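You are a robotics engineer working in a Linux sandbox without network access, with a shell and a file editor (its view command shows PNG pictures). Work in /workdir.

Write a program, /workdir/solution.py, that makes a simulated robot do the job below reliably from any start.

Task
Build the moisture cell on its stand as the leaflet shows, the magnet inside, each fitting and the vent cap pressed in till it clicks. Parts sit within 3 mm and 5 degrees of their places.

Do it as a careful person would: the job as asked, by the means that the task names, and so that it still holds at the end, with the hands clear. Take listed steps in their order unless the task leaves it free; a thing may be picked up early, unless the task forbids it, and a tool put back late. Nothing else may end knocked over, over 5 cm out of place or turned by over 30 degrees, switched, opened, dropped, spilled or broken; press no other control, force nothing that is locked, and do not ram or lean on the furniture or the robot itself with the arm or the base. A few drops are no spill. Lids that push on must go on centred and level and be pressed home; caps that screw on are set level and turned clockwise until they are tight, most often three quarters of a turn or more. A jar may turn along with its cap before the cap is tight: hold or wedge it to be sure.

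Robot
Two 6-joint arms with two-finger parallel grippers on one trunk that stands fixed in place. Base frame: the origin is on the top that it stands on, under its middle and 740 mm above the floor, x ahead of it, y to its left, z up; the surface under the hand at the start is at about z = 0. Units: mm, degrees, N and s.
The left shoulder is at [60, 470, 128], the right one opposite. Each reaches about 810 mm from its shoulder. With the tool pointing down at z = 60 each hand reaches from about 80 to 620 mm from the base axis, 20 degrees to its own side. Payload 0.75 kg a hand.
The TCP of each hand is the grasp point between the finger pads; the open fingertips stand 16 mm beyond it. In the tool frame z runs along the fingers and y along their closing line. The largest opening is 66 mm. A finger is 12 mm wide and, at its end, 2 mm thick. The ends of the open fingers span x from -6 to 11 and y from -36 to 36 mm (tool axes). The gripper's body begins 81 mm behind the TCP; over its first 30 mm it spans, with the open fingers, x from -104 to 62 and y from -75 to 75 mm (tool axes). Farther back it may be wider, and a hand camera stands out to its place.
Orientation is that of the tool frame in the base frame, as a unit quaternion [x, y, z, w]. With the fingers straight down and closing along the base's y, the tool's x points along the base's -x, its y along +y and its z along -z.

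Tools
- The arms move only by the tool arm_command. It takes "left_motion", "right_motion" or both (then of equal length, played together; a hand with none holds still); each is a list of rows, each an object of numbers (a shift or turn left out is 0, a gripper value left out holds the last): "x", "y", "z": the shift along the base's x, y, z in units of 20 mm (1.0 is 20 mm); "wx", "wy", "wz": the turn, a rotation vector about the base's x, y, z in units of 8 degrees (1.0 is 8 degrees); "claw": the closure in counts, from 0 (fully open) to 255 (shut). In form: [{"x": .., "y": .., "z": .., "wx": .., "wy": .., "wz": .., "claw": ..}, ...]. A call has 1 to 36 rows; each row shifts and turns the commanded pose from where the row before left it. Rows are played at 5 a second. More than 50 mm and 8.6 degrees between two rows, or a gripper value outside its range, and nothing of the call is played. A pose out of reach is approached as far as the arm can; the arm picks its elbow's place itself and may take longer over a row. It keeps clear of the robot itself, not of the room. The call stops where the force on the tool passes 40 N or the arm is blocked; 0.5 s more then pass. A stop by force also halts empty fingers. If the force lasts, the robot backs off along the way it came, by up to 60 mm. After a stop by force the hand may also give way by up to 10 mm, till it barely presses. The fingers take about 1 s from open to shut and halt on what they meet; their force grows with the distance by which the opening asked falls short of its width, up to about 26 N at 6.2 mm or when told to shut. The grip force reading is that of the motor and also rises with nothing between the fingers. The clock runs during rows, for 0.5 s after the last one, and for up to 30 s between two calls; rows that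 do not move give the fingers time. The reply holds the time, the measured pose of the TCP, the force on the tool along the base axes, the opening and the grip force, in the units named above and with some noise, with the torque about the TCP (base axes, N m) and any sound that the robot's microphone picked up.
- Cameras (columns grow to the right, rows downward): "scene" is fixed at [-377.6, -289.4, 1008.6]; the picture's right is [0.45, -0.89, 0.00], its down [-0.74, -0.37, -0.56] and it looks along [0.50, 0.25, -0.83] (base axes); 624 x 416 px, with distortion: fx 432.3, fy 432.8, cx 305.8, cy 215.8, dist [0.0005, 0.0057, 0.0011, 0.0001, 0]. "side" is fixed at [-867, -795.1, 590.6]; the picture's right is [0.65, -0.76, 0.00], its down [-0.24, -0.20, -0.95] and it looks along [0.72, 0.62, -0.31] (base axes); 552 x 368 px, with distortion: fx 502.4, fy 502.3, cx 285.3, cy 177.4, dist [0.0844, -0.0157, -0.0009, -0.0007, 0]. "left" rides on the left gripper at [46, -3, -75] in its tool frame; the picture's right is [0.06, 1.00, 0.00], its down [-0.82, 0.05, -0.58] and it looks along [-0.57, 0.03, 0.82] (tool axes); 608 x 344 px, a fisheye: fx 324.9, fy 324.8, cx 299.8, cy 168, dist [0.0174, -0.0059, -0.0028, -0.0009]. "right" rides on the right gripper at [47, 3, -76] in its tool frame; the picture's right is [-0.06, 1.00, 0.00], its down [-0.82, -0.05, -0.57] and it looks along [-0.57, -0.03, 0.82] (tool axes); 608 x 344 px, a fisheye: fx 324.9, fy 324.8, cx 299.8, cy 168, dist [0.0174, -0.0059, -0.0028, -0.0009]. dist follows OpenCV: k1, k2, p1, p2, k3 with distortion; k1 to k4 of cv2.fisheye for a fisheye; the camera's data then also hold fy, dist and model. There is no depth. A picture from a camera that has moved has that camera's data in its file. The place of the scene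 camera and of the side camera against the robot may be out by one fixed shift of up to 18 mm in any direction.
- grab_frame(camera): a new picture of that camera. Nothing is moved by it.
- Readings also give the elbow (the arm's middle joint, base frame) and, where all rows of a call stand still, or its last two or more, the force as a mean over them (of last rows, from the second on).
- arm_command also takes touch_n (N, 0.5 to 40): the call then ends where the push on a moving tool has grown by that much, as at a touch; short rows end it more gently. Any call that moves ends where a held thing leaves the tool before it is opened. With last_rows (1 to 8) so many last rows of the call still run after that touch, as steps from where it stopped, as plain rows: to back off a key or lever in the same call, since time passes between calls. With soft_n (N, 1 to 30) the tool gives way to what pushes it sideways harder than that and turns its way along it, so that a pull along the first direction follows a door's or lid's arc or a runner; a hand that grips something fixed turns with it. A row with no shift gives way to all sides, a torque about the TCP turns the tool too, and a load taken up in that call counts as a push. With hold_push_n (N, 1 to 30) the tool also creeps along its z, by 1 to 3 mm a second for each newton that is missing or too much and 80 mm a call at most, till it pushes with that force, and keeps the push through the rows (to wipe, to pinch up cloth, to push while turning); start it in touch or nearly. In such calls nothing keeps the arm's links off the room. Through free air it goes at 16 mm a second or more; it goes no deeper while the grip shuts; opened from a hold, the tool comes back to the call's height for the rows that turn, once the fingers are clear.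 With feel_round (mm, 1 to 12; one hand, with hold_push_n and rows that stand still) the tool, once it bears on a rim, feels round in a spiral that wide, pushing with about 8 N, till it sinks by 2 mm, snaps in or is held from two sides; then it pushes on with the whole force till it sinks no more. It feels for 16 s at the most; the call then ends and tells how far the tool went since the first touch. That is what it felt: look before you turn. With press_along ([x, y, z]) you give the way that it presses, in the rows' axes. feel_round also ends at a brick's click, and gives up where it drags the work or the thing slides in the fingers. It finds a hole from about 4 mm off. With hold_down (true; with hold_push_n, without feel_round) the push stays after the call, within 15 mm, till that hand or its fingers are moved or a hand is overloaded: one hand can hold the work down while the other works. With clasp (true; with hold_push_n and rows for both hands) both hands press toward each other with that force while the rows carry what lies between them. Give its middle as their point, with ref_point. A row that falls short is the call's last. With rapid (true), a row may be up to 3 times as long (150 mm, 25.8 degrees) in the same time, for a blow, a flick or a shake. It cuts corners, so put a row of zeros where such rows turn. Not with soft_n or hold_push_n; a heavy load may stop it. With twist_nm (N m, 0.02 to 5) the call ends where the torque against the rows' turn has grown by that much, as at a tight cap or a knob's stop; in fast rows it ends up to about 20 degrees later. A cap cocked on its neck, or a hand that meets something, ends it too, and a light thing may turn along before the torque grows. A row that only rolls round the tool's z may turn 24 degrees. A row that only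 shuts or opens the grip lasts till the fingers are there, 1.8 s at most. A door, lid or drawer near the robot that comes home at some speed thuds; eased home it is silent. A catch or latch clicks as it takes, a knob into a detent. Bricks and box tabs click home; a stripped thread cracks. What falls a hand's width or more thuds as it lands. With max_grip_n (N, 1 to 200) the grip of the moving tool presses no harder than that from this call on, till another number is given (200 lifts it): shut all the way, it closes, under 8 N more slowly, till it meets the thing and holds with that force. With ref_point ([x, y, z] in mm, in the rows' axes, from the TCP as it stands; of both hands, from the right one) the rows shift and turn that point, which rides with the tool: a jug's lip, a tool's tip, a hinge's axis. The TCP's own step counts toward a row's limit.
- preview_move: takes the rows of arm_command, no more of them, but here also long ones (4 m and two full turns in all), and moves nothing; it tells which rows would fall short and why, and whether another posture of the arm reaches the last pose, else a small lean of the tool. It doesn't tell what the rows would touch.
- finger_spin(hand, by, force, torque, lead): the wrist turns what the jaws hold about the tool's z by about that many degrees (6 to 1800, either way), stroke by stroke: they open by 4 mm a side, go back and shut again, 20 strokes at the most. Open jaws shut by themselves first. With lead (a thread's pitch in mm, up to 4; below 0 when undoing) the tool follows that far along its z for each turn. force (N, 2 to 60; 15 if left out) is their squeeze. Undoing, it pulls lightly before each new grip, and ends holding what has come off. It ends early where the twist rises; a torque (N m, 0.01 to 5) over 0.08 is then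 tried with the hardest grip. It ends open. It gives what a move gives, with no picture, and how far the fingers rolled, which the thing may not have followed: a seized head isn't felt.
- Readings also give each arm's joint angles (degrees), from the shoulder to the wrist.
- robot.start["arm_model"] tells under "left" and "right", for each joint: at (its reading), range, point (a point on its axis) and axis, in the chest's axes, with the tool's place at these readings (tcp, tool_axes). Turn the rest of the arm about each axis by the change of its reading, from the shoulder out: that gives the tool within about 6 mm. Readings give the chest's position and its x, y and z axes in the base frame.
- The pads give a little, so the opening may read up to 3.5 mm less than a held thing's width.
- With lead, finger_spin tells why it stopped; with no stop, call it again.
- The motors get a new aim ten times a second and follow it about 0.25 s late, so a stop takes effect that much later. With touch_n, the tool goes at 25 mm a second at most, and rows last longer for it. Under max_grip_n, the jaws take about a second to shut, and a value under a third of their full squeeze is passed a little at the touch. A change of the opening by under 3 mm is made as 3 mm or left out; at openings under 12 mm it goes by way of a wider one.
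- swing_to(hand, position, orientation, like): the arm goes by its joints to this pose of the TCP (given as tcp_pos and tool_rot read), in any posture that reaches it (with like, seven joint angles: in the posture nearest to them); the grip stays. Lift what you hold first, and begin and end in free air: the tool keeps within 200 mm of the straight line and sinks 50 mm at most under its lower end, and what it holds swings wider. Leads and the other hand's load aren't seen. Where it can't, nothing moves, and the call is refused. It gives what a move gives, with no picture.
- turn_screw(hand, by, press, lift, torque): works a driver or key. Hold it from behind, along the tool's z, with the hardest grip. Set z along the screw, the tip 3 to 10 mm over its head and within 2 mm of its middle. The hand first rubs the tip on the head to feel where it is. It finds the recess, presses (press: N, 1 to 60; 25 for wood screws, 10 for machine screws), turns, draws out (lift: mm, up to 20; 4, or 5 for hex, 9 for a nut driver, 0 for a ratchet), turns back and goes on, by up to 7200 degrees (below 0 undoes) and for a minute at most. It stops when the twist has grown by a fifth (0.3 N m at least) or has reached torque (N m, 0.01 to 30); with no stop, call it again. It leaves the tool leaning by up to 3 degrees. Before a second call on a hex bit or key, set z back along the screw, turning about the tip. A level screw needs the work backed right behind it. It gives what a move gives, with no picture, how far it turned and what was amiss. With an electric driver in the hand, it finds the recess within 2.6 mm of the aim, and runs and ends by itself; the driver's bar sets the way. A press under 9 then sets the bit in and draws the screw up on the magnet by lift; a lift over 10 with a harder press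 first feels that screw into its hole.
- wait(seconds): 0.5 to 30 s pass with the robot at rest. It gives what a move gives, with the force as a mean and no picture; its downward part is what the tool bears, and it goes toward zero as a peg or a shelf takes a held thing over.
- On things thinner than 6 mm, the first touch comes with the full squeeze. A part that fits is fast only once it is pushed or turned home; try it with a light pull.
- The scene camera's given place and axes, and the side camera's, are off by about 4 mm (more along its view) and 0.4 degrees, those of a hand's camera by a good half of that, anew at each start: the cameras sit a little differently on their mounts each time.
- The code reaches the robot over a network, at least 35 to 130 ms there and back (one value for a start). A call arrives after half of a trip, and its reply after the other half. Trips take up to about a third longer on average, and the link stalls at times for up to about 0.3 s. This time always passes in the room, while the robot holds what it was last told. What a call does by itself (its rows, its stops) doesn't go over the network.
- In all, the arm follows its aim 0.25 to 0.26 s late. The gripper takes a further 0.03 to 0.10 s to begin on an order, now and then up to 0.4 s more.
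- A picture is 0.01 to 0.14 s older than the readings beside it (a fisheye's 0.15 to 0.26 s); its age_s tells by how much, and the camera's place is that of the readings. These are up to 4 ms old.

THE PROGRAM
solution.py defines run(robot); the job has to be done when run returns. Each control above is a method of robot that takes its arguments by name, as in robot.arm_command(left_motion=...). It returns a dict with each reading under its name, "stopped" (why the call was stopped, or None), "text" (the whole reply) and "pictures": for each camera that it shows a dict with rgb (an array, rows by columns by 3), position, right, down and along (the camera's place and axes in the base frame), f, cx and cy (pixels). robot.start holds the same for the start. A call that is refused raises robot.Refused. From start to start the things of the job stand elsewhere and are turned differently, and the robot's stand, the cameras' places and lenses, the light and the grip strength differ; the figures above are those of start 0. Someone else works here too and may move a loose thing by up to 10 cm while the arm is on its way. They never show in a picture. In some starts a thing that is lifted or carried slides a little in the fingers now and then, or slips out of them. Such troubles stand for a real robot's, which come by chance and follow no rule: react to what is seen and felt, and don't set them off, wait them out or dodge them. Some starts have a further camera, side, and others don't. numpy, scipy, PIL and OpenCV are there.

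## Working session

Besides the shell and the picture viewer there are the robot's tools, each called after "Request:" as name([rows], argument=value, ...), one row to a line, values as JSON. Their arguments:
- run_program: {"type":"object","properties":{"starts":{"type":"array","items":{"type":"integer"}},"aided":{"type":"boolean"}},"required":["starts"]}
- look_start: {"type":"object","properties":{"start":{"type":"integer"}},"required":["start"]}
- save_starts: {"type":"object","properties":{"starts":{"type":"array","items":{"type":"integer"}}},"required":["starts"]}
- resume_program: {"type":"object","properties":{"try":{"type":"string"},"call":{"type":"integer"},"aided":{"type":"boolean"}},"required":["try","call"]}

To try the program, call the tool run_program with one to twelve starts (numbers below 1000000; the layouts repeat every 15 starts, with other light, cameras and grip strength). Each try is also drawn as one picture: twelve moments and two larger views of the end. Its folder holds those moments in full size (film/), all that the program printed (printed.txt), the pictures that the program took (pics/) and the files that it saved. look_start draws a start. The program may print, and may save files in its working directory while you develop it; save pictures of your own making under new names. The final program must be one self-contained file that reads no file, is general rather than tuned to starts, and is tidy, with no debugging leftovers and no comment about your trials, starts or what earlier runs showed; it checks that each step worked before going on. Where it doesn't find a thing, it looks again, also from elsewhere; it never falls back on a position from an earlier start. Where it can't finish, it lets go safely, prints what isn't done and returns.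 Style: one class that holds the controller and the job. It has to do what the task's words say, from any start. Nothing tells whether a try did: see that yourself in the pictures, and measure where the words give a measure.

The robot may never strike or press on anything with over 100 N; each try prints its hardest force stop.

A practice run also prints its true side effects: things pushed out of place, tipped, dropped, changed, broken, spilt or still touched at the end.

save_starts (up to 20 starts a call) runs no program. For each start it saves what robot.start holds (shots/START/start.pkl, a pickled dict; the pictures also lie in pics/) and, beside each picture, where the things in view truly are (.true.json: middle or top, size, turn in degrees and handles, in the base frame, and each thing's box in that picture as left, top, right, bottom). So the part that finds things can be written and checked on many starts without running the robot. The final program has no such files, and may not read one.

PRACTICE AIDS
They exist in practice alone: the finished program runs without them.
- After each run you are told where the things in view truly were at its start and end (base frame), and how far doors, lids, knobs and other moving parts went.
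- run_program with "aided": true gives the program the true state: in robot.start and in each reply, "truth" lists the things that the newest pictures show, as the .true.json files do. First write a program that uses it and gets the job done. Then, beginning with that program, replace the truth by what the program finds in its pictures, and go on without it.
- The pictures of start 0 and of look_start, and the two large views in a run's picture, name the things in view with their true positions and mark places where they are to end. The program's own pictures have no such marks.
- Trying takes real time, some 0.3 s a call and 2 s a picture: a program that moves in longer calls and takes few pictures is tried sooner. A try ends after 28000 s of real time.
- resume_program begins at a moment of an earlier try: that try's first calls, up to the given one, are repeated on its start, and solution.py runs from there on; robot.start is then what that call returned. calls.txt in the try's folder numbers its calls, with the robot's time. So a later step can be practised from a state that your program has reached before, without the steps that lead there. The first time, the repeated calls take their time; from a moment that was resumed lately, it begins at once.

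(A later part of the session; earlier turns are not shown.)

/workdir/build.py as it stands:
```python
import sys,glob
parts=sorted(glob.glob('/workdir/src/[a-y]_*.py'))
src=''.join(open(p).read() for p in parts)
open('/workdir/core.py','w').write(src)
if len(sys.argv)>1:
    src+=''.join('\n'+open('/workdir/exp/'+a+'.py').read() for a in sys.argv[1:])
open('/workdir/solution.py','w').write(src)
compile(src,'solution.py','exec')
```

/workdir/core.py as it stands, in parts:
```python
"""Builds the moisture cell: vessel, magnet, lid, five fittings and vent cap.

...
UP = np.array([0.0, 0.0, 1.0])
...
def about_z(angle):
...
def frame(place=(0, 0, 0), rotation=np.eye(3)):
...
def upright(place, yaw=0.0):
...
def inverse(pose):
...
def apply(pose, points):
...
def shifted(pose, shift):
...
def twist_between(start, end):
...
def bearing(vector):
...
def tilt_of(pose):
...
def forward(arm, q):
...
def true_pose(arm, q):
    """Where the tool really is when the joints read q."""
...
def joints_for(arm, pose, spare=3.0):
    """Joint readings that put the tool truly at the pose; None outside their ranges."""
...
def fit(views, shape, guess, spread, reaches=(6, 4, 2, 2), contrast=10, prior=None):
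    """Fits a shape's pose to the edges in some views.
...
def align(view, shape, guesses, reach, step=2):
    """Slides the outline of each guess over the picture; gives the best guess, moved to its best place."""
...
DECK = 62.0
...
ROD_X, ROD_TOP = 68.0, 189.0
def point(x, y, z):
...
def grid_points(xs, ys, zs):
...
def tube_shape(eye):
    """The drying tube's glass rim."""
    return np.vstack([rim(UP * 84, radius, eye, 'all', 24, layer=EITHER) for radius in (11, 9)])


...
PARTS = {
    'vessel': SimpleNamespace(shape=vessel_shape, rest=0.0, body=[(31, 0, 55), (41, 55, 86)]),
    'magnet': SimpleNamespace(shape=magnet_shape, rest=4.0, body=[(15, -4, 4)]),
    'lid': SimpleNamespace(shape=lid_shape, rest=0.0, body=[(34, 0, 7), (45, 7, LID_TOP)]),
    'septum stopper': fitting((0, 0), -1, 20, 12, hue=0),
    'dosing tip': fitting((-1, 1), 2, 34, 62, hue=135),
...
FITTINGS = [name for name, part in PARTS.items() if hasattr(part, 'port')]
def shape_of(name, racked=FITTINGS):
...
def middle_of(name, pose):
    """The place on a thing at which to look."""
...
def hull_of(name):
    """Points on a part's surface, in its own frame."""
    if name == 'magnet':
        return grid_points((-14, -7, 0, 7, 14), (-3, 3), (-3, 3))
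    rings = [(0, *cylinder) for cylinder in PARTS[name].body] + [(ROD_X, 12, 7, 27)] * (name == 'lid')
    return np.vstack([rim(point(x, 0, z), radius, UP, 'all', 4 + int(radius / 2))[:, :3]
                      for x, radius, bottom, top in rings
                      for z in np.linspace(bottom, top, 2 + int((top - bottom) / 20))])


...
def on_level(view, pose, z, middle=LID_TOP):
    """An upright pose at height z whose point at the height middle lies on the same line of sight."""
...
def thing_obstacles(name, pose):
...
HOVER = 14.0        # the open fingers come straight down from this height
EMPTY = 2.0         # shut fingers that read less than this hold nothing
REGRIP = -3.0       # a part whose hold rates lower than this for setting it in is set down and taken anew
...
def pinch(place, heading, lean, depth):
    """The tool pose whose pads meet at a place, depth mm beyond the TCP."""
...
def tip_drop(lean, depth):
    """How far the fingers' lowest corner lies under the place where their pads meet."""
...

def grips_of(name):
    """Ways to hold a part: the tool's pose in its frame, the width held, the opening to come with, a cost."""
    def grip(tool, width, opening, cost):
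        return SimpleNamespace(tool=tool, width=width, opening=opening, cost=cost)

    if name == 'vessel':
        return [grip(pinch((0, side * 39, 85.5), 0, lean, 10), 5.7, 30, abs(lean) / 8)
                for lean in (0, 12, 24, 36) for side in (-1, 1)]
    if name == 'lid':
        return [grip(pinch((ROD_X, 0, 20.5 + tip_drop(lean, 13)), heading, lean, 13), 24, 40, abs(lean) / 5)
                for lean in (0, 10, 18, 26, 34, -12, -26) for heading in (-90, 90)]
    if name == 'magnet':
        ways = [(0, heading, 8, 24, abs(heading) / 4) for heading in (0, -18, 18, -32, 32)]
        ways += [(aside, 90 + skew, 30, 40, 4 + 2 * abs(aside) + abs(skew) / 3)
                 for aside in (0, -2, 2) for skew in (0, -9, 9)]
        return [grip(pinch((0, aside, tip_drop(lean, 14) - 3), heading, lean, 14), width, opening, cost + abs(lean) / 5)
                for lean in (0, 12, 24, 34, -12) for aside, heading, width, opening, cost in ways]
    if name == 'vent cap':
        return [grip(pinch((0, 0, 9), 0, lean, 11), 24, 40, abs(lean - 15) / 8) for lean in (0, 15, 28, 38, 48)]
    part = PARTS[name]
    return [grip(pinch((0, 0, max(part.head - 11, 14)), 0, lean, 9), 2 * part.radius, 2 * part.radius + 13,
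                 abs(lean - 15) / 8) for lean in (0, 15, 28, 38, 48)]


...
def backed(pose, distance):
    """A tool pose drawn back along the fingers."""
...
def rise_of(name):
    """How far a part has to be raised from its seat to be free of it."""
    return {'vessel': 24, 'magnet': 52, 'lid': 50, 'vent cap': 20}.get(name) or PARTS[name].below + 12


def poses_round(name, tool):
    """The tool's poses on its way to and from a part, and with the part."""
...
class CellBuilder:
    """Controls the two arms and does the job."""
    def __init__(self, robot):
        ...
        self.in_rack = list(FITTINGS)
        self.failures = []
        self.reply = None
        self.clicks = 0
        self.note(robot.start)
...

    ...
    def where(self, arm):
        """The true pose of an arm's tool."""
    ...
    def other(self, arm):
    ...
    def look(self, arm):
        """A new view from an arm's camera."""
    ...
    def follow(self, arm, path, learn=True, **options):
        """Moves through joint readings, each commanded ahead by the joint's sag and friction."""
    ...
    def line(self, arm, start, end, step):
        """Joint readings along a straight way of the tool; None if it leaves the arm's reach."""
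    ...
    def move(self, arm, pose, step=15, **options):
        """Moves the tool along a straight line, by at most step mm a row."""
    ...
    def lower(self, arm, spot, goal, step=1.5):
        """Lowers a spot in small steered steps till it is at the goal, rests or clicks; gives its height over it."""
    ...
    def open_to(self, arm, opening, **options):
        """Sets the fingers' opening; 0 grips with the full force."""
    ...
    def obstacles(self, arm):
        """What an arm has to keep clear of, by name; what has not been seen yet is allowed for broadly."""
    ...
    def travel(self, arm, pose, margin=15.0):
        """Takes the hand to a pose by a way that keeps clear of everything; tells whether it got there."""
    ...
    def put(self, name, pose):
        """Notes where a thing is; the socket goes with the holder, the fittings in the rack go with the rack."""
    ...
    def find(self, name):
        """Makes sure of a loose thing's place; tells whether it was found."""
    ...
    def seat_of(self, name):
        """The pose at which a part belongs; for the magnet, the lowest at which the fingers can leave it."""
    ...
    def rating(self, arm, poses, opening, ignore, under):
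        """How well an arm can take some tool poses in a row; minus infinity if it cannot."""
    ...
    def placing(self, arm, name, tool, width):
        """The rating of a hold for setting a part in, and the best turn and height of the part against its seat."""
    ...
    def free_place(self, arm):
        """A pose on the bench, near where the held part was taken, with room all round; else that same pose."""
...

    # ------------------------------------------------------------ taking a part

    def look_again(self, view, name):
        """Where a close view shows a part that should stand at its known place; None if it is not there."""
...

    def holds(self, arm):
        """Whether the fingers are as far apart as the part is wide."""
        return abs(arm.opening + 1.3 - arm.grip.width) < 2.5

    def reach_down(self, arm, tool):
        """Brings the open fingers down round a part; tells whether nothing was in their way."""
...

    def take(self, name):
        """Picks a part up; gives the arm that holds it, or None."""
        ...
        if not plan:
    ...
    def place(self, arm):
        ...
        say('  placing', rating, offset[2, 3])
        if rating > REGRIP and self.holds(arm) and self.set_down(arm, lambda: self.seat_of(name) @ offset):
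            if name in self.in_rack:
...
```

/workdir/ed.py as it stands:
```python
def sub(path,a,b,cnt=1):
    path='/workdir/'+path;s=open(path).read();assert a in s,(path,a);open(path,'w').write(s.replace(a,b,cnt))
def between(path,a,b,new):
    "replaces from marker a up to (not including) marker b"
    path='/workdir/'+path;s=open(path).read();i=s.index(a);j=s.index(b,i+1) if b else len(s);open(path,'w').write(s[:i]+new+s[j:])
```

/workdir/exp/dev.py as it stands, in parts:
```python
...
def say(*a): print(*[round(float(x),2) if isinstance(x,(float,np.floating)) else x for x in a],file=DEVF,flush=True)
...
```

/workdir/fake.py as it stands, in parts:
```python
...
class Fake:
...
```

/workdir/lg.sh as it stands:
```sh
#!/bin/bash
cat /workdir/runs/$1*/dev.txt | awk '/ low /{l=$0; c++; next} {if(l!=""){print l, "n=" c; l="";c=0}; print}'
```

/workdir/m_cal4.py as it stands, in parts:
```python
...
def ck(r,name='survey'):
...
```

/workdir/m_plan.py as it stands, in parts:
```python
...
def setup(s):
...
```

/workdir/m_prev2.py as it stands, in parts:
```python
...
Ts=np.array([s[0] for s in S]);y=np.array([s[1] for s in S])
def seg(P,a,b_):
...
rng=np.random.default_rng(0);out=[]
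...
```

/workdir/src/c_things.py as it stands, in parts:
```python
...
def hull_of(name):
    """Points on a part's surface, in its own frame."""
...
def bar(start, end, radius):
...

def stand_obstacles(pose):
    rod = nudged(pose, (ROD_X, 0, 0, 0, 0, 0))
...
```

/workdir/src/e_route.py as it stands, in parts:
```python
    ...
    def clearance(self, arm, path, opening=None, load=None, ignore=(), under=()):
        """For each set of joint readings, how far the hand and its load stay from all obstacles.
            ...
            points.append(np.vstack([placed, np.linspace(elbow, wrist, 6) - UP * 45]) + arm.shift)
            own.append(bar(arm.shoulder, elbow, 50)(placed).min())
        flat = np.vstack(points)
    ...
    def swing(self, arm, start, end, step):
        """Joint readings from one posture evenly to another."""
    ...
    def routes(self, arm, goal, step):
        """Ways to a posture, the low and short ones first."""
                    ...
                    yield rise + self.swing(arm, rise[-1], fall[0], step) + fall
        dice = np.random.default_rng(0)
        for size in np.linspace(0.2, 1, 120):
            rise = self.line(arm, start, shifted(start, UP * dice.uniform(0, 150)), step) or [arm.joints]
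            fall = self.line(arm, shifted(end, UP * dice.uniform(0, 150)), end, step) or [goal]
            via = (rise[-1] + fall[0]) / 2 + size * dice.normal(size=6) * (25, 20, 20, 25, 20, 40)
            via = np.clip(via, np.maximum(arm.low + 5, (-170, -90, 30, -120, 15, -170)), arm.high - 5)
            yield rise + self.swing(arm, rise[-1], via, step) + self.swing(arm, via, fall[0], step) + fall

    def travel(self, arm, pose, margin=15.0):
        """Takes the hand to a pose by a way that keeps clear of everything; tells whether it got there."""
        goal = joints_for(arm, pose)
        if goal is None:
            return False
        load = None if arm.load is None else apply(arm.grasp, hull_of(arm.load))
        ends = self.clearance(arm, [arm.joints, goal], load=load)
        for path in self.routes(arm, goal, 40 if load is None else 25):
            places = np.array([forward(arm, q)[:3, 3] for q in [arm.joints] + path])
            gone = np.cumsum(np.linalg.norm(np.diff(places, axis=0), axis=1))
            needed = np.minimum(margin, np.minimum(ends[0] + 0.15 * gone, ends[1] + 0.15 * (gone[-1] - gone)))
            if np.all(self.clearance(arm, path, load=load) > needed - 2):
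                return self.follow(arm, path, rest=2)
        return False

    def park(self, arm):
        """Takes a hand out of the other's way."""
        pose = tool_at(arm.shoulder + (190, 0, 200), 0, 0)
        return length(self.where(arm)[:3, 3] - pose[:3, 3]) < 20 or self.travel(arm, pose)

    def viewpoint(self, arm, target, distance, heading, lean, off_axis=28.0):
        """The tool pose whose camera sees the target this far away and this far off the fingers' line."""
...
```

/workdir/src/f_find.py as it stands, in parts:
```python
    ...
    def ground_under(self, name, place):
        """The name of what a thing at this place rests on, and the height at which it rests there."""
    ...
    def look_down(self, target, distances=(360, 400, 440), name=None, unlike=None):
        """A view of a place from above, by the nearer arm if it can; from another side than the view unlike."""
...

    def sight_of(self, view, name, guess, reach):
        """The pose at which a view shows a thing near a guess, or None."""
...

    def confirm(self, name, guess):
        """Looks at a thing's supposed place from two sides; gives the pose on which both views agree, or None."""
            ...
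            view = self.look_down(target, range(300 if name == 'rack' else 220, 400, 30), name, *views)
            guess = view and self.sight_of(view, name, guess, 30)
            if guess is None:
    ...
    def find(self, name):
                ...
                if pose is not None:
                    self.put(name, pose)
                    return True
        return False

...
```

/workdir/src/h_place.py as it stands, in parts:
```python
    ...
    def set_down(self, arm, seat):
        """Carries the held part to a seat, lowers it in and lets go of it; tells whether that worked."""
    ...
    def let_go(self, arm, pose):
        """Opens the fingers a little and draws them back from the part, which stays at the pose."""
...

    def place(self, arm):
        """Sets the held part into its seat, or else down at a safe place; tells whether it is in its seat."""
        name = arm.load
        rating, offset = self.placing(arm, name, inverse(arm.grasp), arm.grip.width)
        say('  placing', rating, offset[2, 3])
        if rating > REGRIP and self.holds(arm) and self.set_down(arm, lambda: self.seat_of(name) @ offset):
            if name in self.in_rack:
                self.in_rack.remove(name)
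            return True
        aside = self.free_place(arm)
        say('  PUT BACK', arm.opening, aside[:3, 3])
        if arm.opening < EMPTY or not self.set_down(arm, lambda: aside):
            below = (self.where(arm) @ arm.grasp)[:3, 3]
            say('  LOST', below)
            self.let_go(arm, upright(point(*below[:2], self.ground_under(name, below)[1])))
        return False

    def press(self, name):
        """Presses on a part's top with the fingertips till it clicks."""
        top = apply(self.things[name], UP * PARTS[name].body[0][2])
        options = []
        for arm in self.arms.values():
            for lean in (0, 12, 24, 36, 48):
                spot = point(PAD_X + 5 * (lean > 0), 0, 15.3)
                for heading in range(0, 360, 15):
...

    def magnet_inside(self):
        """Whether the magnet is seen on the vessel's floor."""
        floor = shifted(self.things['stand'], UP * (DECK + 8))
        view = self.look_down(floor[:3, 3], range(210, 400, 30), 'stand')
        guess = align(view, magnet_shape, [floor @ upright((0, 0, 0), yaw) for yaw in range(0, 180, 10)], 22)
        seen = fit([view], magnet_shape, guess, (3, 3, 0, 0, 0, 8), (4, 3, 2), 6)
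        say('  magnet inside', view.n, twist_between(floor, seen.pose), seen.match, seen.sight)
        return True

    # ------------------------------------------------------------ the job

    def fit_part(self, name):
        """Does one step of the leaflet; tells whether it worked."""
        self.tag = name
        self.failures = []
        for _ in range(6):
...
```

```bash
cd /workdir; cp -r src /tmp/src_ctx5; cat > m_route.py <<'E'
from m_cal4 import *
import core
core.say=lambda *a:None
b=ck('024_start28','drying tube');arm=b.arms['right']
b.put('vent cap',upright((184.8,-81.4,8.4),54))
q=np.array([78.0,8.3,140.3,-147.7,18.3,159.5]);T=true_pose(arm,q)
arm.grasp=inverse(T)@b.things['vent cap'];arm.load='vent cap';arm.opening=22;arm.grip=grips_of('vent cap')[-1]
arm.joints=joints_for(arm,shifted(T,UP*20));arm.read=forward(arm,arm.joints);print(arm.joints)
r,off=b.placing(arm,'vent cap',inverse(arm.grasp),24);above=shifted(b.seat_of('vent cap')@off@inverse(arm.grasp),UP*26)
print(r,joints_for(arm,above))
for h in (20,40,60,100,150): print(h,joints_for(arm,shifted(T,UP*h),1),joints_for(arm,backed(shifted(T,UP*20),h),1))
CellBuilder.follow=lambda s,a,p,**k:(print(len(p),'rows'),True)[1]
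t=time.time();print(b.travel(arm,above),time.time()-t)
print({k:v[:3,3] for k,v in b.things.items()})
E
python3 build.py >/dev/null; python3 m_route.py
```

```text
[  78.0    4.3  139.6 -138.2   14.6  149.6]
24.720259260478116 [ 74.8  -8.7 100.6   6.8  39.9  -8.6]
20 [  78.0    4.3  139.6 -138.2   14.6  149.6] [  78.8   -0.4  141.9 -129.4   13.3  141.1]
40 [  78.0    0.5  138.7 -123.2   11.6  134.2] [  79.8   -5.3  144.0 -117.1   12.3  129.3]
60 [  78.0   -2.9  137.4 -101.1    9.9  111.6] [  80.9  -10.4  145.7 -101.3   12.0  113.9]
100 [ 78.0  -8.8 134.0 -55.7  12.1  65.4] [ 83.5 -20.9 148.3 -68.5  14.9  81.9]
150 [ 78.0 -14.2 128.3 -31.0  20.5  39.7] [ 88.2 -34.0 149.5 -45.6  25.1  60.2]
False 8.847068548202515
{'stand': array([ 153.1,    0.3,    0.0]), 'leaflet': array([ 327.0,  223.0,    0.0]), 'holder': array([  68.3, -189.6,   -0.0]), 'socket': array([  68.3, -189.6,   -0.0]), 'rack': array([ 246.1, -297.6,    0.6]), 'septum stopper': array([152.4,  -0.3, 161.4]), 'dosing tip': array([ 135.9,   15.7,  161.3]), 'drain tip': array([136.3, -16.8, 161.4]), 'platinum electrode': array([ 168.4,   16.2,  161.3]), 'drying tube': array([168.7, -17.4, 161.2]), 'vessel': array([ 153.1,    0.3,   62.0]), 'lid': array([152.3,  -0.3, 142.4]), 'vent cap': array([184.8, -81.4,   8.4])}
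```

```bash
cd /workdir; cat > /tmp/e1.py <<'E'
import sys;sys.path.insert(0,'/workdir')
from ed import *
between('src/e_route.py','        dice = np.random.default_rng(0)','    def park(','''        dice = np.random.default_rng(0)
        for size in np.linspace(0.2, 1, 150):
            out, back = (dice.uniform((-90 * size, -90 * size, 0), (90 * size, 90 * size, 170)) for _ in range(2))
            rise = self.line(arm, start, shifted(start, out), step) or [arm.joints]
            fall = self.line(arm, shifted(end, back), end, step) or [goal]
            via = (rise[-1] + fall[0]) / 2 + dice.uniform(0, size) * dice.normal(size=6) * (25, 20, 20, 25, 20, 40)
            via = np.clip(via, np.maximum(arm.low + 5, (-170, -90, 30, -170, 15, -170)), arm.high - 5)
            yield rise + self.swing(arm, rise[-1], via, step) + self.swing(arm, via, fall[0], step) + fall

    def travel(self, arm, pose):
        """Takes the hand to a pose by a way that keeps clear of everything; tells whether it got there.

        Where no way is wide, it takes a narrow one slowly.
        """
        goal = joints_for(arm, pose)
        if goal is None:
            return False
        load = None if arm.load is None else apply(arm.grasp, hull_of(arm.load))
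        ends = self.clearance(arm, [arm.joints, goal], load=load)
        for margin, widening, step in ((15, 0.15, 40 if load is None else 25), (7, 0.03, 15)):
            for path in self.routes(arm, goal, step):
                places = np.array([forward(arm, q)[:3, 3] for q in [arm.joints] + path])
                gone = np.cumsum(np.linalg.norm(np.diff(places, axis=0), axis=1))
                needed = np.minimum(ends[0] + widening * gone, ends[1] + widening * (gone[-1] - gone))
                if np.all(self.clearance(arm, path, load=load) > np.minimum(needed, margin) - 2):
                    return self.follow(arm, path, rest=2)
        return False

''')
sub('src/e_route.py',"            own.append(bar(arm.shoulder, elbow, 50)(placed).min())","            own.append(min(bar(arm.shoulder, elbow, 50)(placed).min(), 2 * guard_gap(arm, q)))")
sub('src/c_things.py',"def stand_obstacles(pose):",'''def guard_gap(arm, q):
    """How far a hand is from the zone round its arm's foot into which the robot itself will not move it."""
    foot = arm.shoulder * [1, 1, 0]
    balls = apply(forward(arm, q), ((0, 0, 16), (0, 0, -30), (0, -15, -77), (0, 15, -77)))
    return (bar(foot + UP * 10, foot + UP * 50, 104)(balls) - (19, 19, 65, 65)).min()


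def stand_obstacles(pose):''')
E
python3 /tmp/e1.py; python3 build.py; python3 m_route.py | tail -3 | cut -c1-100; python3 - <<'E'
from fake import *
import re
D=pickle.load(open('runs/025_start6/prev.pkl','rb'));b=CellBuilder(Fake(6))
g=np.array([guard_gap(b.arms[d[0]],d[1]) for d in D]);bad=np.array(['short' in d[5] for d in D])
print(np.sort(g[bad])[-10:].round(),(g[~bad]<0).sum())
E
time python3 m_plan.py 6 10 0 13
```

```text
41 rows
True 0.9657108783721924
{'stand': array([ 153.1,    0.3,    0.0]), 'leaflet': array([ 327.0,  223.0,    0.0]), 'holder': arr
[ -1.  -1.  -1.   0.   2.   2.   3.  10.  18. 278.] 14
6 vess:l 61 l0 | magn:NONE | lid:l 60 l0 | sept:r 52 l0 | dosi:r 49 l15 | drai:r 48 l15 | plat:r 54 l15 | dryi:r 61 l15 | vent:r 55 l15 22s
10 vess:l 61 l0 | magn:r 14 l24 w8 c9 h14 | lid:NONE | sept:l 50 l15 | dosi:r 44 l38 | drai:r 44 l28 | plat:l 55 l15 | dryi:r 59 l28 | vent:l 55 l15 26s
0 vess:l 60 l0 | magn:r 36 l0 w8 c0 h7 | lid:l 59 l0 | sept:r 51 l0 | dosi:r 49 l15 | drai:r 48 l15 | plat:r 54 l15 | dryi:r 61 l15 | vent:r 53 l15 25s
13 vess:l 60 l0 | magn:r 9 l12 w30 c9 h0 | REGRIP [ 150.0 -150.0] -90 6s -> 35 | lid:l 60 l0 | sept:r 51 l0 | dosi:r 49 l15 | drai:r 48 l15 | plat:r 54 l15 | dryi:r 61 l15 | vent:r 25 l48 35s
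real	1m47.692s
user	1m47.214s
sys	0m0.090s
```

```bash
cd /workdir; ./lg.sh 023_start10 | grep -A8 "plan lid" | cut -c1-160; python3 - <<'E'
from m_plan import *
b=setup(10);print(b.things['lid'][:3,3],bearing(b.things['lid'][:3,0]))
b.things['vessel']=b.seat_of('vessel');del b.things['magnet']
for arm in b.arms.values():
  for g in grips_of('lid'):
    T=b.things['lid']@g.tool;qs=[joints_for(arm,p,6) for p in poses_round('lid',T)]
    if all(q is not None for q in qs): print(arm.side,qs[2],np.array([guard_gap(arm,q) for q in qs]),b.clearance(arm,qs,40,ignore=['lid'],under=['bench']),b.placing(arm,'lid',g.tool,24)[0])
E
```

```text
plan lid left 56.03 [-94.8 -24.8 153.8   5.2  49.1 -97.1] lean 0.0 24
  sight lid [ 0.9  0.3 -0.9] match 1.0 sight 0.73 view 39
  grip miss [ 0.7  0.5 -0.1 -0.0  0.3  0.0] moved [ 0.0  0.3  0.5 -0.2 -0.0 -0.0] op 22.7
      T 142 lid true-believed [ 4.2  2.2  0.3] tilt 1 bel 0.76
  load 40 [ 0.0  0.4  0.6 -0.3  0.2  0.1] 0.98 0.69
       low [  0.7  -1.8 -17.3] [ 2.4 -4.3  2.1] n=9
      T 154 lid true-believed [ 3.3  1.6 -0.1] tilt 0 bel 0.25
  load 41 [-0.1  0.2 -0.1  0.0 -0.1 -0.0] 0.99 0.7
       low [ 0.2 -0.7  4.4] [ 1.0 -0.1  4.9] n=9
[  59.9  244.5    0.0] 93.0
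left [-90.2 -25.7 154.5   0.0  51.2 -93.2] [ 16.3  -1.3 -13.0 -10.1  -6.8   1.4  13.1] [ 25.2  -2.6 -26.1 -20.1 -13.7   2.8  25.2] 30.23772001225535
left [-92.4 -25.6 154.4  -0.0  51.2  84.6] [ 16.7  -0.9 -12.6  -9.6  -6.4   1.8  13.5] [ 25.3  -1.8 -25.2 -19.2 -12.8   3.6  25.3] 28.766088911690307
left [-103.3  -23.9  153.6   11.9   53.7 -113.7] [ 18.8   0.8 -11.3  -8.4  -5.2   3.0  14.7] [ 25.2   1.6 -22.6 -16.7 -10.3   6.0  25.2] 30.085904542245846
left [-79.0 -25.0 154.5 -12.5  52.7 105.8] [ 15.9  -1.6 -13.2 -10.2  -7.0   1.2  13.0] [ 25.3  -3.2 -26.5 -20.5 -14.0   2.5  25.3] 28.650500261570492
left [-112.4  -20.3  152.5   19.4   57.3 -127.3] [21.0  2.8 -9.7 -6.9 -3.8  4.2 15.5] [ 26.9   5.6 -19.4 -13.7  -7.5   8.3  25.2] 29.92024864337496
left [-69.0 -22.3 154.0 -20.8  55.8 120.9] [ 15.7  -1.8 -13.5 -10.6  -7.4   0.7  12.3] [ 25.2  -3.6 -26.9 -21.1 -14.8   1.4  24.6] 28.574935579538746
left [-120.1  -15.3  151.0   24.7   61.6 -138.3] [23.5  4.9 -7.9 -5.3 -2.4  5.1 16.1] [ 33.8   9.8 -15.9 -10.6  -4.7  10.3  26.4] 29.692814033369896
left [-60.4 -17.8 153.2 -26.9  59.9 133.4] [ 15.8  -1.7 -13.4 -10.7  -7.7   0.1  11.3] [ 26.5  -3.5 -26.9 -21.4 -15.4   0.1  22.6] -inf
left [-126.2   -9.5  149.3   28.3   66.1 -146.9] [26.1  7.1 -6.1 -3.7 -1.0  5.9 16.2] [ 44.5  14.3 -12.1  -7.3  -2.0  11.9  30.1] 29.37077531485306
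left [-53.4 -12.1 152.0 -31.1  64.3 143.5] [ 16.2  -1.4 -13.2 -10.7  -7.9  -0.7  10.0] [ 32.5  -2.8 -26.4 -21.4 -15.9  -1.4  20.0] -inf
left [-74.3 -24.0 154.3 -14.7  53.3 -68.2] [ 15.6  -1.9 -13.6 -10.6  -7.5   0.7  12.3] [ 25.3  -3.8 -27.1 -21.3 -14.9   1.3  24.6] 30.140068072124443
left [-107.6  -22.4  153.2   13.9   54.3   60.8] [ 19.8   1.9 -10.3  -7.4  -4.3   3.7  15.1] [ 25.2   3.8 -20.6 -14.8  -8.6   7.3  25.5] 28.667062291634778
left [-58.9 -16.7 153.0 -26.6  59.6 -45.0] [ 15.8  -1.7 -13.5 -10.8  -7.9  -0.4  10.5] [ 25.2  -3.5 -26.9 -21.6 -15.9  -0.8  21.1] -inf
left [-121.5  -14.2  150.7   24.4   61.2   40.3] [24.2  5.6 -7.1 -4.6 -1.8  5.4 16.0] [ 28.6  11.3 -14.3  -9.2  -3.7  10.8  25.2] 28.517022463841787
```

```bash
cd /workdir; python3 - <<'E'
from fake import *
from off import *
b=CellBuilder(Fake(6))
for r in sorted(glob.glob('runs/02[34]*')):
    f=open(r+'/plays.pkl','rb');P=[]
    while True:
        try: P.append(pickle.load(f))
        except EOFError: break
    g=np.array([(guard_gap(b.arms[p['side']],p['q']),guard_gap(b.arms[p['side']],p['aim']) if p['aim'] is not None else 99) for p in P])
    k=g[:,0].argmin()
    if g[k,0]<15: print(r,P[k]['tag'],'read',g[k,0].round(),'aim',g[k,1].round(),P[k]['q'],P[k]['aim'], np.sort(g[:,0])[:12])
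E
```

```text
runs/023_start10 lid read -7.0 aim -8.0 [-94.4 -24.6 154.0   4.7  49.0 -96.4] [-93.2 -23.6 154.6   3.5  47.0 -94.3] [-6.8 -6.6 -5.8 -1.1 -0.8 -0.7 -0.6  0.9  1.4  2.3  8.8  9.5]
runs/023_start6 magnet read 7.0 aim 1.0 [ 71.7 -15.9 149.3   3.3  58.2   6.7] [ 72.8 -13.7 149.8   2.8  58.0   7.7] [ 6.7  7.0  7.4  7.5  7.5  7.6  7.6  7.6  7.6  7.7  7.8  7.8]
runs/024_start17 lid read -4.0 aim 1.0 [-99.4 -26.8 155.1  -1.6  50.2  21.2] [-99.9 -25.5 154.1  -0.5  50.0  20.4] [-3.6 -3.2 -3.0 -2.9 -2.4 -2.2 -1.5 -1.0 -0.6 -0.0  0.4  1.1]
runs/024_start20 magnet read -3.0 aim -4.0 [  38.0  -17.1  153.9   20.7   46.5 -102.6] [  39.0  -16.8  154.3   20.0   44.7 -101.6] [-3.0 -2.9 -1.8 -1.1 -0.7 -0.0  0.5  0.9  1.4 18.7 19.0 24.0]
runs/024_start21 magnet read -17.0 aim -51.0 [ 56.7 -37.3 155.8  16.3  60.7  85.5] [ 60.7 -21.4 165.2  28.7  39.0  73.8] [-17.2 -17.1 -16.9 -16.7 -16.7 -16.7 -16.6 -16.5 -16.3 -16.3 -16.2 -16.1]
runs/024_start26 lid read -3.0 aim -2.0 [-28.3 -25.3 154.3  -1.5  50.8 -21.5] [-28.1 -23.7 154.0  -1.7  50.0 -21.1] [-2.8 -2.2 -1.7 -0.2  0.5  2.1  2.8  2.9  3.4 22.6 25.0 64.3]
```

```bash
cd /workdir; cat >> m_prev2.py <<'E'
print('----')
X=[]
for r in sorted(glob.glob('runs/02[34]*')):
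    f=open(r+'/plays.pkl','rb')
    while True:
        try: p=pickle.load(f)
        except EOFError: break
        a=b.arms[p['side']]
        if guard_gap(a,p['q'])<0: X.append((r[-2:],shifted(forward(a,p['q']),-a.shoulder*[1,1,0]),p['q']))
T0,y0=Ts,y
def model2(x,Ts):
    z0,z1,r1, bx,by,bz,r2, cx,cy,cz,r3,h0,h1,R=x
    f=np.linspace((0,0,z0),(0,0,z1),6);g=np.linspace((bx,-by,bz),(bx,by,bz),7);h=np.linspace((cx,-cy,cz),(cx,cy,cz),7)
    W=lambda p:np.einsum('nij,kj->nki',Ts[:,:3,:3],p)+Ts[:,None,:3,3]
    a,c=np.array([0,0,h0]),np.array([0,0,h1])
    return np.minimum(np.minimum(seg(W(f),a,c).min(1)-r1,seg(W(g),a,c).min(1)-r2),seg(W(h),a,c).min(1)-r3)-R
TX=np.array([x[1] for x in X]);out=[]
def res(x):
    d=model2(x,T0);return np.r_[np.where(y>0,d+y,np.minimum(d+3,0)),(x-x0)*.02]
for k in range(40):
    x0=np.array([-10,-80,40,0,40,-100,40,0,40,-40,30,10,60,100.]);r=least_squares(res,x0+rng.normal(size=14)*20,loss='soft_l1',f_scale=2);out.append((r.cost,r.x))
for c,x in sorted(out,key=lambda o:o[0])[:3]:
    d=model2(x,T0);print(round(c),x,'bad max',np.sort(d[y>0])[-5:],'ok min',np.sort(d[y==0])[:8]);e=model2(x,TX)
    print({k:round(min(v for v,xx in zip(e,X) if xx[0]==k)) for k in set(xx[0] for xx in X)})
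E
python3 m_prev2.py | sed -n '/----/,$p'
```

```text
----
541 [-148.6 -142.5   83.6    9.7   41.0  -78.2   35.6    1.4   43.6   -3.3    8.6    9.0   21.3  117.7] bad max [ 0.9  1.7  2.7  5.8  7.6] ok min [-4.4 -3.6 -3.3 -3.2 -2.0 -1.8  0.7  0.7]
{'21': -12, '20': -2, '10': -2, '26': 13, '17': 14}
545 [-133.4 -139.5   82.2    9.6   40.4  -77.7   39.1    2.0   40.0  -11.0   18.5   26.4   26.6  111.9] bad max [ 1.8  1.8  3.1  5.2  9.1] ok min [-3.9 -3.6 -3.0 -0.2  0.3  0.4  0.7  0.9]
{'21': -13, '20': -2, '10': -2, '26': 12, '17': 13}
561 [  -0.4  -89.2   21.5   -5.0   16.3 -117.6   82.3    4.4   42.1   -9.3   19.6    8.2   17.0  111.7] bad max [ 0.9  1.6  2.5  3.1  7.6] ok min [-6.4 -5.0 -5.0 -3.7 -1.4 -0.7 -0.6  1.3]
{'21': -11, '20': 4, '10': -3, '26': 15, '17': 14}
```

```bash
cd /workdir; cat > /tmp/e2.py <<'E'
import sys;sys.path.insert(0,'/workdir')
from ed import *
between('src/c_things.py','def guard_gap','def stand_obstacles','''def guard_gap(arm, q, opening):
    """How far a hand is from the zone round its arm's foot into which the robot itself will not move it."""
    foot = arm.shoulder * [1, 1, 0]
    balls = [(x, side * y, z) for x, y, z in ((4, opening / 2 + 9, -9), (-5, 16, -118)) for side in (-1, 1)]
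    return (bar(foot + UP * 8, foot + UP * 17, 112)(apply(forward(arm, q), balls)) - (20, 20, 82, 82)).min()


''')
sub('src/e_route.py',"2 * guard_gap(arm, q)","guard_gap(arm, q, opening)")
# dragging grips
sub('src/c_things.py','''def grips_of(name):
    """Ways to hold a part: the tool's pose in its frame, the width held, the opening to come with, a cost."""
    def grip(tool, width, opening, cost):
        return SimpleNamespace(tool=tool, width=width, opening=opening, cost=cost)

''','''def grip(tool, width, opening, cost):
    """A way to hold a thing: the tool's pose in its frame, the width held, the opening to come with, a cost."""
    return SimpleNamespace(tool=tool, width=width, opening=opening, cost=cost)


def drags_of(name):
    """Ways to hold the lid or the holder that do for sliding it over the bench."""
    if name == 'lid':
        return [grip(pinch((ROD_X, 0, 20.5 + tip_drop(lean, 13)), heading, lean, 13), 24, 38, lean / 5)
                for lean in (0, 15, 30) for heading in range(0, 360, 30)]
    return [grip(pinch((x, 0, 3 + tip_drop(lean, 13)), heading, lean, 13), 50, 64, lean / 5 + abs(x) / 6)
            for x in (-48, -24, 0, 52) for lean in (0, 15, 30) for heading in (0, 180)]


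def grips_of(name):
    """Ways to hold a part that do for setting it in."""
''')
sub('src/c_things.py','''        return grid_points((-14, -7, 0, 7, 14), (-3, 3), (-3, 3))
''','''        return grid_points((-14, -7, 0, 7, 14), (-3, 3), (-3, 3))
    if name == 'holder':
        return grid_points(range(-60, 61, 10), (-25, -12, 0, 12, 25), (6,))
''')
sub('src/c_things.py','"""Points on a part\'s surface, in its own frame."""','"""Points on a thing\'s surface, in its own frame."""')
sub('src/g_handle.py','''    # ------------------------------------------------------------ taking a part
''','''    def slides(self, thing, distance):
        """The poses to which a thing can slide over the bench without running into another."""
        home, hull = self.things[thing], hull_of(thing)
        others = [obstacle for key, group in self.obstacles(self.arms['left']).items()
                  if key not in (thing, 'socket', 'bench', 'other arm') for obstacle in group]
        for angle in range(0, 360, 30):
            way = [shifted(home, about_z(angle)[:, 0] * distance * share) for share in (0, 0.3, 0.6, 1)]
            rooms = np.array([[obstacle(apply(pose, hull)).min() for obstacle in others] for pose in way])
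            if np.all(rooms > np.minimum(rooms[0] - 0.5, 8)):
                yield way[-1]

    def plan_slide(self, thing, name):
        """The arm, grip and goal with which to slide a thing so that a part can be taken; None if there are none."""
        def ratings():
            return np.array([self.rating(arm, poses_round(thing, self.things[thing] @ grip.tool)[:5], grip.opening,
                                         [thing], ['bench']) - grip.cost for arm, grip in ways])

        ways = [(arm, grip) for arm in self.arms.values() for grip in drags_of(thing)]
        home, before, options = self.things[thing], ratings(), [(-np.inf, None)]
        for goal in list(self.slides(thing, 50 if thing == 'lid' else 24)):
            self.put(thing, goal)
            both = np.minimum(before, ratings())
            plan = both.max() > -np.inf and self.plan(name)
            if plan:
                options.append((plan.rating + both.max(), (*ways[both.argmax()], goal)))
        self.put(thing, home)
        return max(options, key=lambda option: option[0])[1]

    # ------------------------------------------------------------ taking a part
''')
between('src/g_handle.py','    def take(self, name)',None,'''    def withdraw(self, arm, tool):
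        """Takes the open fingers up and away from a place at which they have been."""
        self.move(arm, shifted(tool, UP * HOVER), 6, learn=False)
        self.move(arm, backed(tool, 55), 10, learn=False)

    def make_room(self, name):
        """Slides the lid, or the holder that a small part lies against, a little; tells whether it did."""
        thing = {'lid': 'lid', 'magnet': 'holder', 'vent cap': 'holder'}.get(name)
        if thing not in self.things or thing in self.slid:
            return False
        beside = -1 < thing_obstacles(thing, self.things[thing])[0](self.things[name][None, :3, 3])[0] < 35
        way = (thing == name or beside) and self.plan_slide(thing, name)
        if not way:
            return False
        arm, grip, goal = way
        tool = self.things[thing] @ grip.tool
        say('make room', thing, arm.side, joints_for(arm, tool), self.things[thing][:3, 3], '->', goal[:3, 3])
        self.park(self.other(arm))
        self.open_to(arm, grip.opening)
        if not self.travel(arm, backed(tool, 55)):
            return False
        if self.reach_down(arm, tool):
            self.open_to(arm, 0)
            if self.holds(arm, grip):
                self.move(arm, goal @ inverse(self.things[thing]) @ self.where(arm), 4, learn=False)
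                self.put(thing, goal)
                self.slid.append(thing)
                self.failures = []
            self.open_to(arm, grip.opening)
        self.withdraw(arm, self.things[thing] @ grip.tool)
        return thing in self.slid

    def take(self, name):
        """Picks a part up; gives the arm that holds it, or None."""
        if not self.find('rack' if name in self.in_rack else name):
            return None
        plan = self.plan(name)
        if (plan is None or len(self.failures) > 1) and self.make_room(name):
            return self.take(name)
        if plan is None:
            say('no plan', name)
            return None
        arm, grip = plan.arm, plan.grip
        say('plan', name, arm.side, plan.rating, joints_for(arm, plan.tool), 'lean', 180 - tilt_of(plan.tool), grip.width)
        in_part = inverse(self.things[name]) @ plan.tool
        self.park(self.other(arm))
        self.open_to(arm, grip.opening)
        if not self.travel(arm, backed(plan.tool, 55)):
            self.failures.append(plan.tool)
            return None
        pose = self.look_again(self.look(arm), name)
        if pose is None:
            return None
        tool = pose @ in_part
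        if self.reach_down(arm, tool):
            before = self.where(arm)
            self.open_to(arm, 0)
            say('  grip miss', twist_between(tool, before), 'moved', twist_between(before, self.where(arm)), 'op', arm.opening)
            if self.holds(arm, grip):
                arm.load, arm.grip, arm.grasp = name, grip, inverse(before) @ pose
                arm.grasp[1, 3] = inverse(grip.tool)[1, 3]
                self.move(arm, shifted(before, UP * rise_of(name)), 6)
                return arm
            self.open_to(arm, grip.opening)
        say('  TAKE FAILED')
        self.failures.append(tool)
        self.withdraw(arm, tool)
        return None

''')
sub('src/g_handle.py','''    def holds(self, arm):
        """Whether the fingers are as far apart as the part is wide."""
        return abs(arm.opening + 1.3 - arm.grip.width) < 2.5''','''    def holds(self, arm, grip):
        """Whether the fingers are as far apart as the thing is wide."""
        return abs(arm.opening + 1.3 - grip.width) < 2.5''')
sub('src/h_place.py','self.holds(arm) and','self.holds(arm, arm.grip) and')
sub('src/d_control.py',"        self.failures = []\n","        self.failures = []\n        self.slid = []\n")
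sub('src/c_things.py',"return {'vessel': 24, 'magnet': 52, 'lid': 50, 'vent cap': 20}.get(name) or PARTS[name].below + 12","return PARTS[name].below + 12 if name in FITTINGS else {'vessel': 24, 'magnet': 52, 'lid': 50}.get(name, 20)")
E
python3 /tmp/e2.py; python3 build.py; python3 lint.py core.py | tail; cat > /tmp/t.py <<'E'
from m_plan import *
for s,n,th in ((6,'magnet','holder'),(10,'lid','lid')):
    b=setup(s);b.things['vessel']=b.seat_of('vessel')
    t=time.time();p=b.plan(n);print(s,p and p.rating);w=b.plan_slide(th,n);print(w[0].side,w[1],b.things[th][:3,3],w[2][:3,3],time.time()-t)
    b.put(th,w[2]);p=b.plan(n);print(p.rating,p.grip.width)
E
PYTHONPATH=. python3 /tmp/t.py
```

```text
undefined say in look_at_cell
undefined say in look_at_load
undefined say in enter
undefined say in place
undefined say in press
undefined say in sits
undefined say in magnet_inside
undefined checkpoint in build
no attr dev_cal 1219
never used buildTraceback (most recent call last):
  File "/tmp/t.py", line 1, in <module>
    from m_plan import *
  File "/workdir/m_plan.py", line 1, in <module>
    from fake import *
  File "/workdir/fake.py", line 4, in <module>
    from core import *
  File "/workdir/core.py", line 7, in <module>
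    import cv2
ModuleNotFoundError: No module named 'cv2'
```

```bash
cd /workdir; PYTHONPATH=.:$PYTHONPATH python3 /tmp/t.py
```

```text
6 None
right namespace(tool=array([[-1.0,  0.0,  0.0,  3.0],
       [ 0.0,  1.0,  0.0,  0.0],
       [-0.0,  0.0, -1.0, 19.0],
       [ 0.0,  0.0,  0.0,  1.0]]), width=50, opening=64, cost=0.0) [  77.0 -280.0    0.0] [  56.2 -268.0    0.0] 27.557437896728516
21.567598753497435 8
10 26.269550665186898
left namespace(tool=array([[ 1.0, -0.0, -0.0, 65.0],
       [-0.0, -1.0,  0.0,  0.0],
       [-0.0,  0.0, -1.0, 36.5],
       [ 0.0,  0.0,  0.0,  1.0]]), width=24, opening=38, cost=0.0) [  59.9  244.5    0.0] [ 103.2  219.5    0.0] 3.5177361965179443
59.85062256475034 24
```

```bash
cd /workdir; cat > /tmp/e3.py <<'E'
import sys;sys.path.insert(0,'/workdir')
from ed import *
between('src/f_find.py','    def sight_of(','    def confirm(','''    def sight_of(self, view, name, guess, reach, any_turn=False):
        """The pose at which a view shows a thing near a guess, or None."""
        shape, height = shape_of(name, self.in_rack), middle_of(name, frame())[2]
        yaws = {'lid': range(0, 360, 8), 'magnet': range(0, 180, 12)}.get(name, (0,)) if any_turn else (0,)
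        guesses = [guess @ upright((0, 0, 0), yaw) for yaw in yaws]
        start = on_level(view, align(view, shape, guesses, reach), guess[2, 3], height)
        seen = fit([view], shape, start, (6, 6, 0, 0, 0, 6))
        say('  sight', name, seen.pose[:3, 3] - guess[:3, 3], 'match', seen.match, 'sight', seen.sight, 'view', view.n)
        return seen.pose if seen.match > (0.75 if name == 'lid' else 0.5) and seen.sight > 0.2 else None

''')
sub('src/f_find.py',"guess = view and self.sight_of(view, name, guess, 30)","guess = view and self.sight_of(view, name, guess, 30, not views)")
sub('src/f_find.py',"""                    self.put(name, pose)
                    return True""","""                    self.put(name, pose)
                    self.hints.pop(name, None)
                    return True""")
between('src/h_place.py','    def place(self','    def press(','''    def place(self, arm):
        """Sets the held part into its seat, or else down at a safe place; tells whether it is in its seat."""
        name, home = arm.load, self.things[arm.load]
        rating, offset = self.placing(arm, name, inverse(arm.grasp), arm.grip.width)
        say('  placing', rating, offset[2, 3])
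        if rating > REGRIP and self.holds(arm, arm.grip) and self.set_down(arm, lambda: self.seat_of(name) @ offset):
            if name in self.in_rack:
                self.in_rack.remove(name)
            return True
        if arm.opening > EMPTY:
            self.failures.append(home @ inverse(arm.grasp))
            for aside in (self.free_place(arm), home):
                say('  PUT BACK', arm.opening, aside[:3, 3])
                if arm.opening > EMPTY and self.set_down(arm, lambda: aside):
                    return False
        held = self.where(arm) @ arm.grasp
        below = upright(point(*held[:2, 3], self.ground_under(name, held[:3, 3])[1]), bearing(held[:3, 0]))
        say('  LOST', held[:3, 3], arm.opening)
        if arm.opening > EMPTY:
            self.lower(arm, arm.grasp[:3, 3], below[:3, 3], 3)
        self.let_go(arm, below)
        return False

''')
between('src/h_place.py','    def magnet_inside(','    # ------------------------------------------------------------ the job','''    def magnet_inside(self):
        """Whether the magnet is seen on the vessel's floor, or at least nowhere on the bench."""
        floor, views = shifted(self.things['stand'], UP * (DECK + 8)), []
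        for _ in range(3):
            view = self.look_down(floor[:3, 3], range(210, 400, 30), 'stand', *views[-1:])
            if view is not None:
                views.append(view)
                guess = align(view, magnet_shape, [floor @ upright((0, 0, 0), yaw) for yaw in range(0, 180, 10)], 22)
                seen = fit([view], magnet_shape, guess, (3, 3, 0, 0, 0, 8), (4, 3, 2), 6)
                say('  magnet inside', view.n, twist_between(floor, seen.pose), seen.match, seen.sight)
                if seen.match > 0.55:
                    return True
        return not self.find('magnet')

''')
E
python3 /tmp/e3.py; grep -h "sight lid" runs/02[34]*/dev.txt | awk '{for(i=1;i<=NF;i++) if($i=="match") print $(i+1)}' | sort -n | tr '\n' ' '; python3 build.py dev full; python3 lint.py | tail -5
```

```text
0.03 0.06 0.49 0.56 0.56 0.63 0.63 0.64 0.64 0.65 0.67 0.74 0.76 0.76 0.76 0.76 0.77 0.77 0.8 0.94 0.97 0.97 0.98 0.99 0.99 0.99 0.99 0.99 0.99 0.99 0.99 1.0 1.0 1.0 1.0 1.0 1.0 1.0 1.0 1.0 1.0 1.0 1.0 1.0 1.0 1.0 1.0 1.0 1.0 1.0 1.0 1.0 1.0 1.0 1.0 1.0 1.0 1.0 1.0 1.0 never used save_state
never used restore
never used tell
never used feel
never used _put
```

```bash
cd /workdir; grep "sight lid" runs/02[34]*/dev.txt | awk '{for(i=1;i<=NF;i++) if($i=="match" && $(i+1)<0.9) print $1, $(i+1)}' | tr '\n' ' '; sed -i "s/(0.75 if name == 'lid' else 0.5)/(0.85 if name == 'lid' else 0.5)/" src/f_find.py; python3 build.py dev full
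```

```text
runs/023_start12/dev.txt: 0.03 runs/023_start12/dev.txt: 0.06 runs/024_start17/dev.txt: 0.56 runs/024_start17/dev.txt: 0.49 runs/024_start17/dev.txt: 0.56 runs/024_start17/dev.txt: 0.63 runs/024_start17/dev.txt: 0.64 runs/024_start17/dev.txt: 0.77 runs/024_start17/dev.txt: 0.74 runs/024_start17/dev.txt: 0.63 runs/024_start17/dev.txt: 0.76 runs/024_start17/dev.txt: 0.76 runs/024_start17/dev.txt: 0.67 runs/024_start17/dev.txt: 0.76 runs/024_start17/dev.txt: 0.76 runs/024_start17/dev.txt: 0.64 runs/024_start17/dev.txt: 0.77 runs/024_start17/dev.txt: 0.8 runs/024_start17/dev.txt: 0.65 
```

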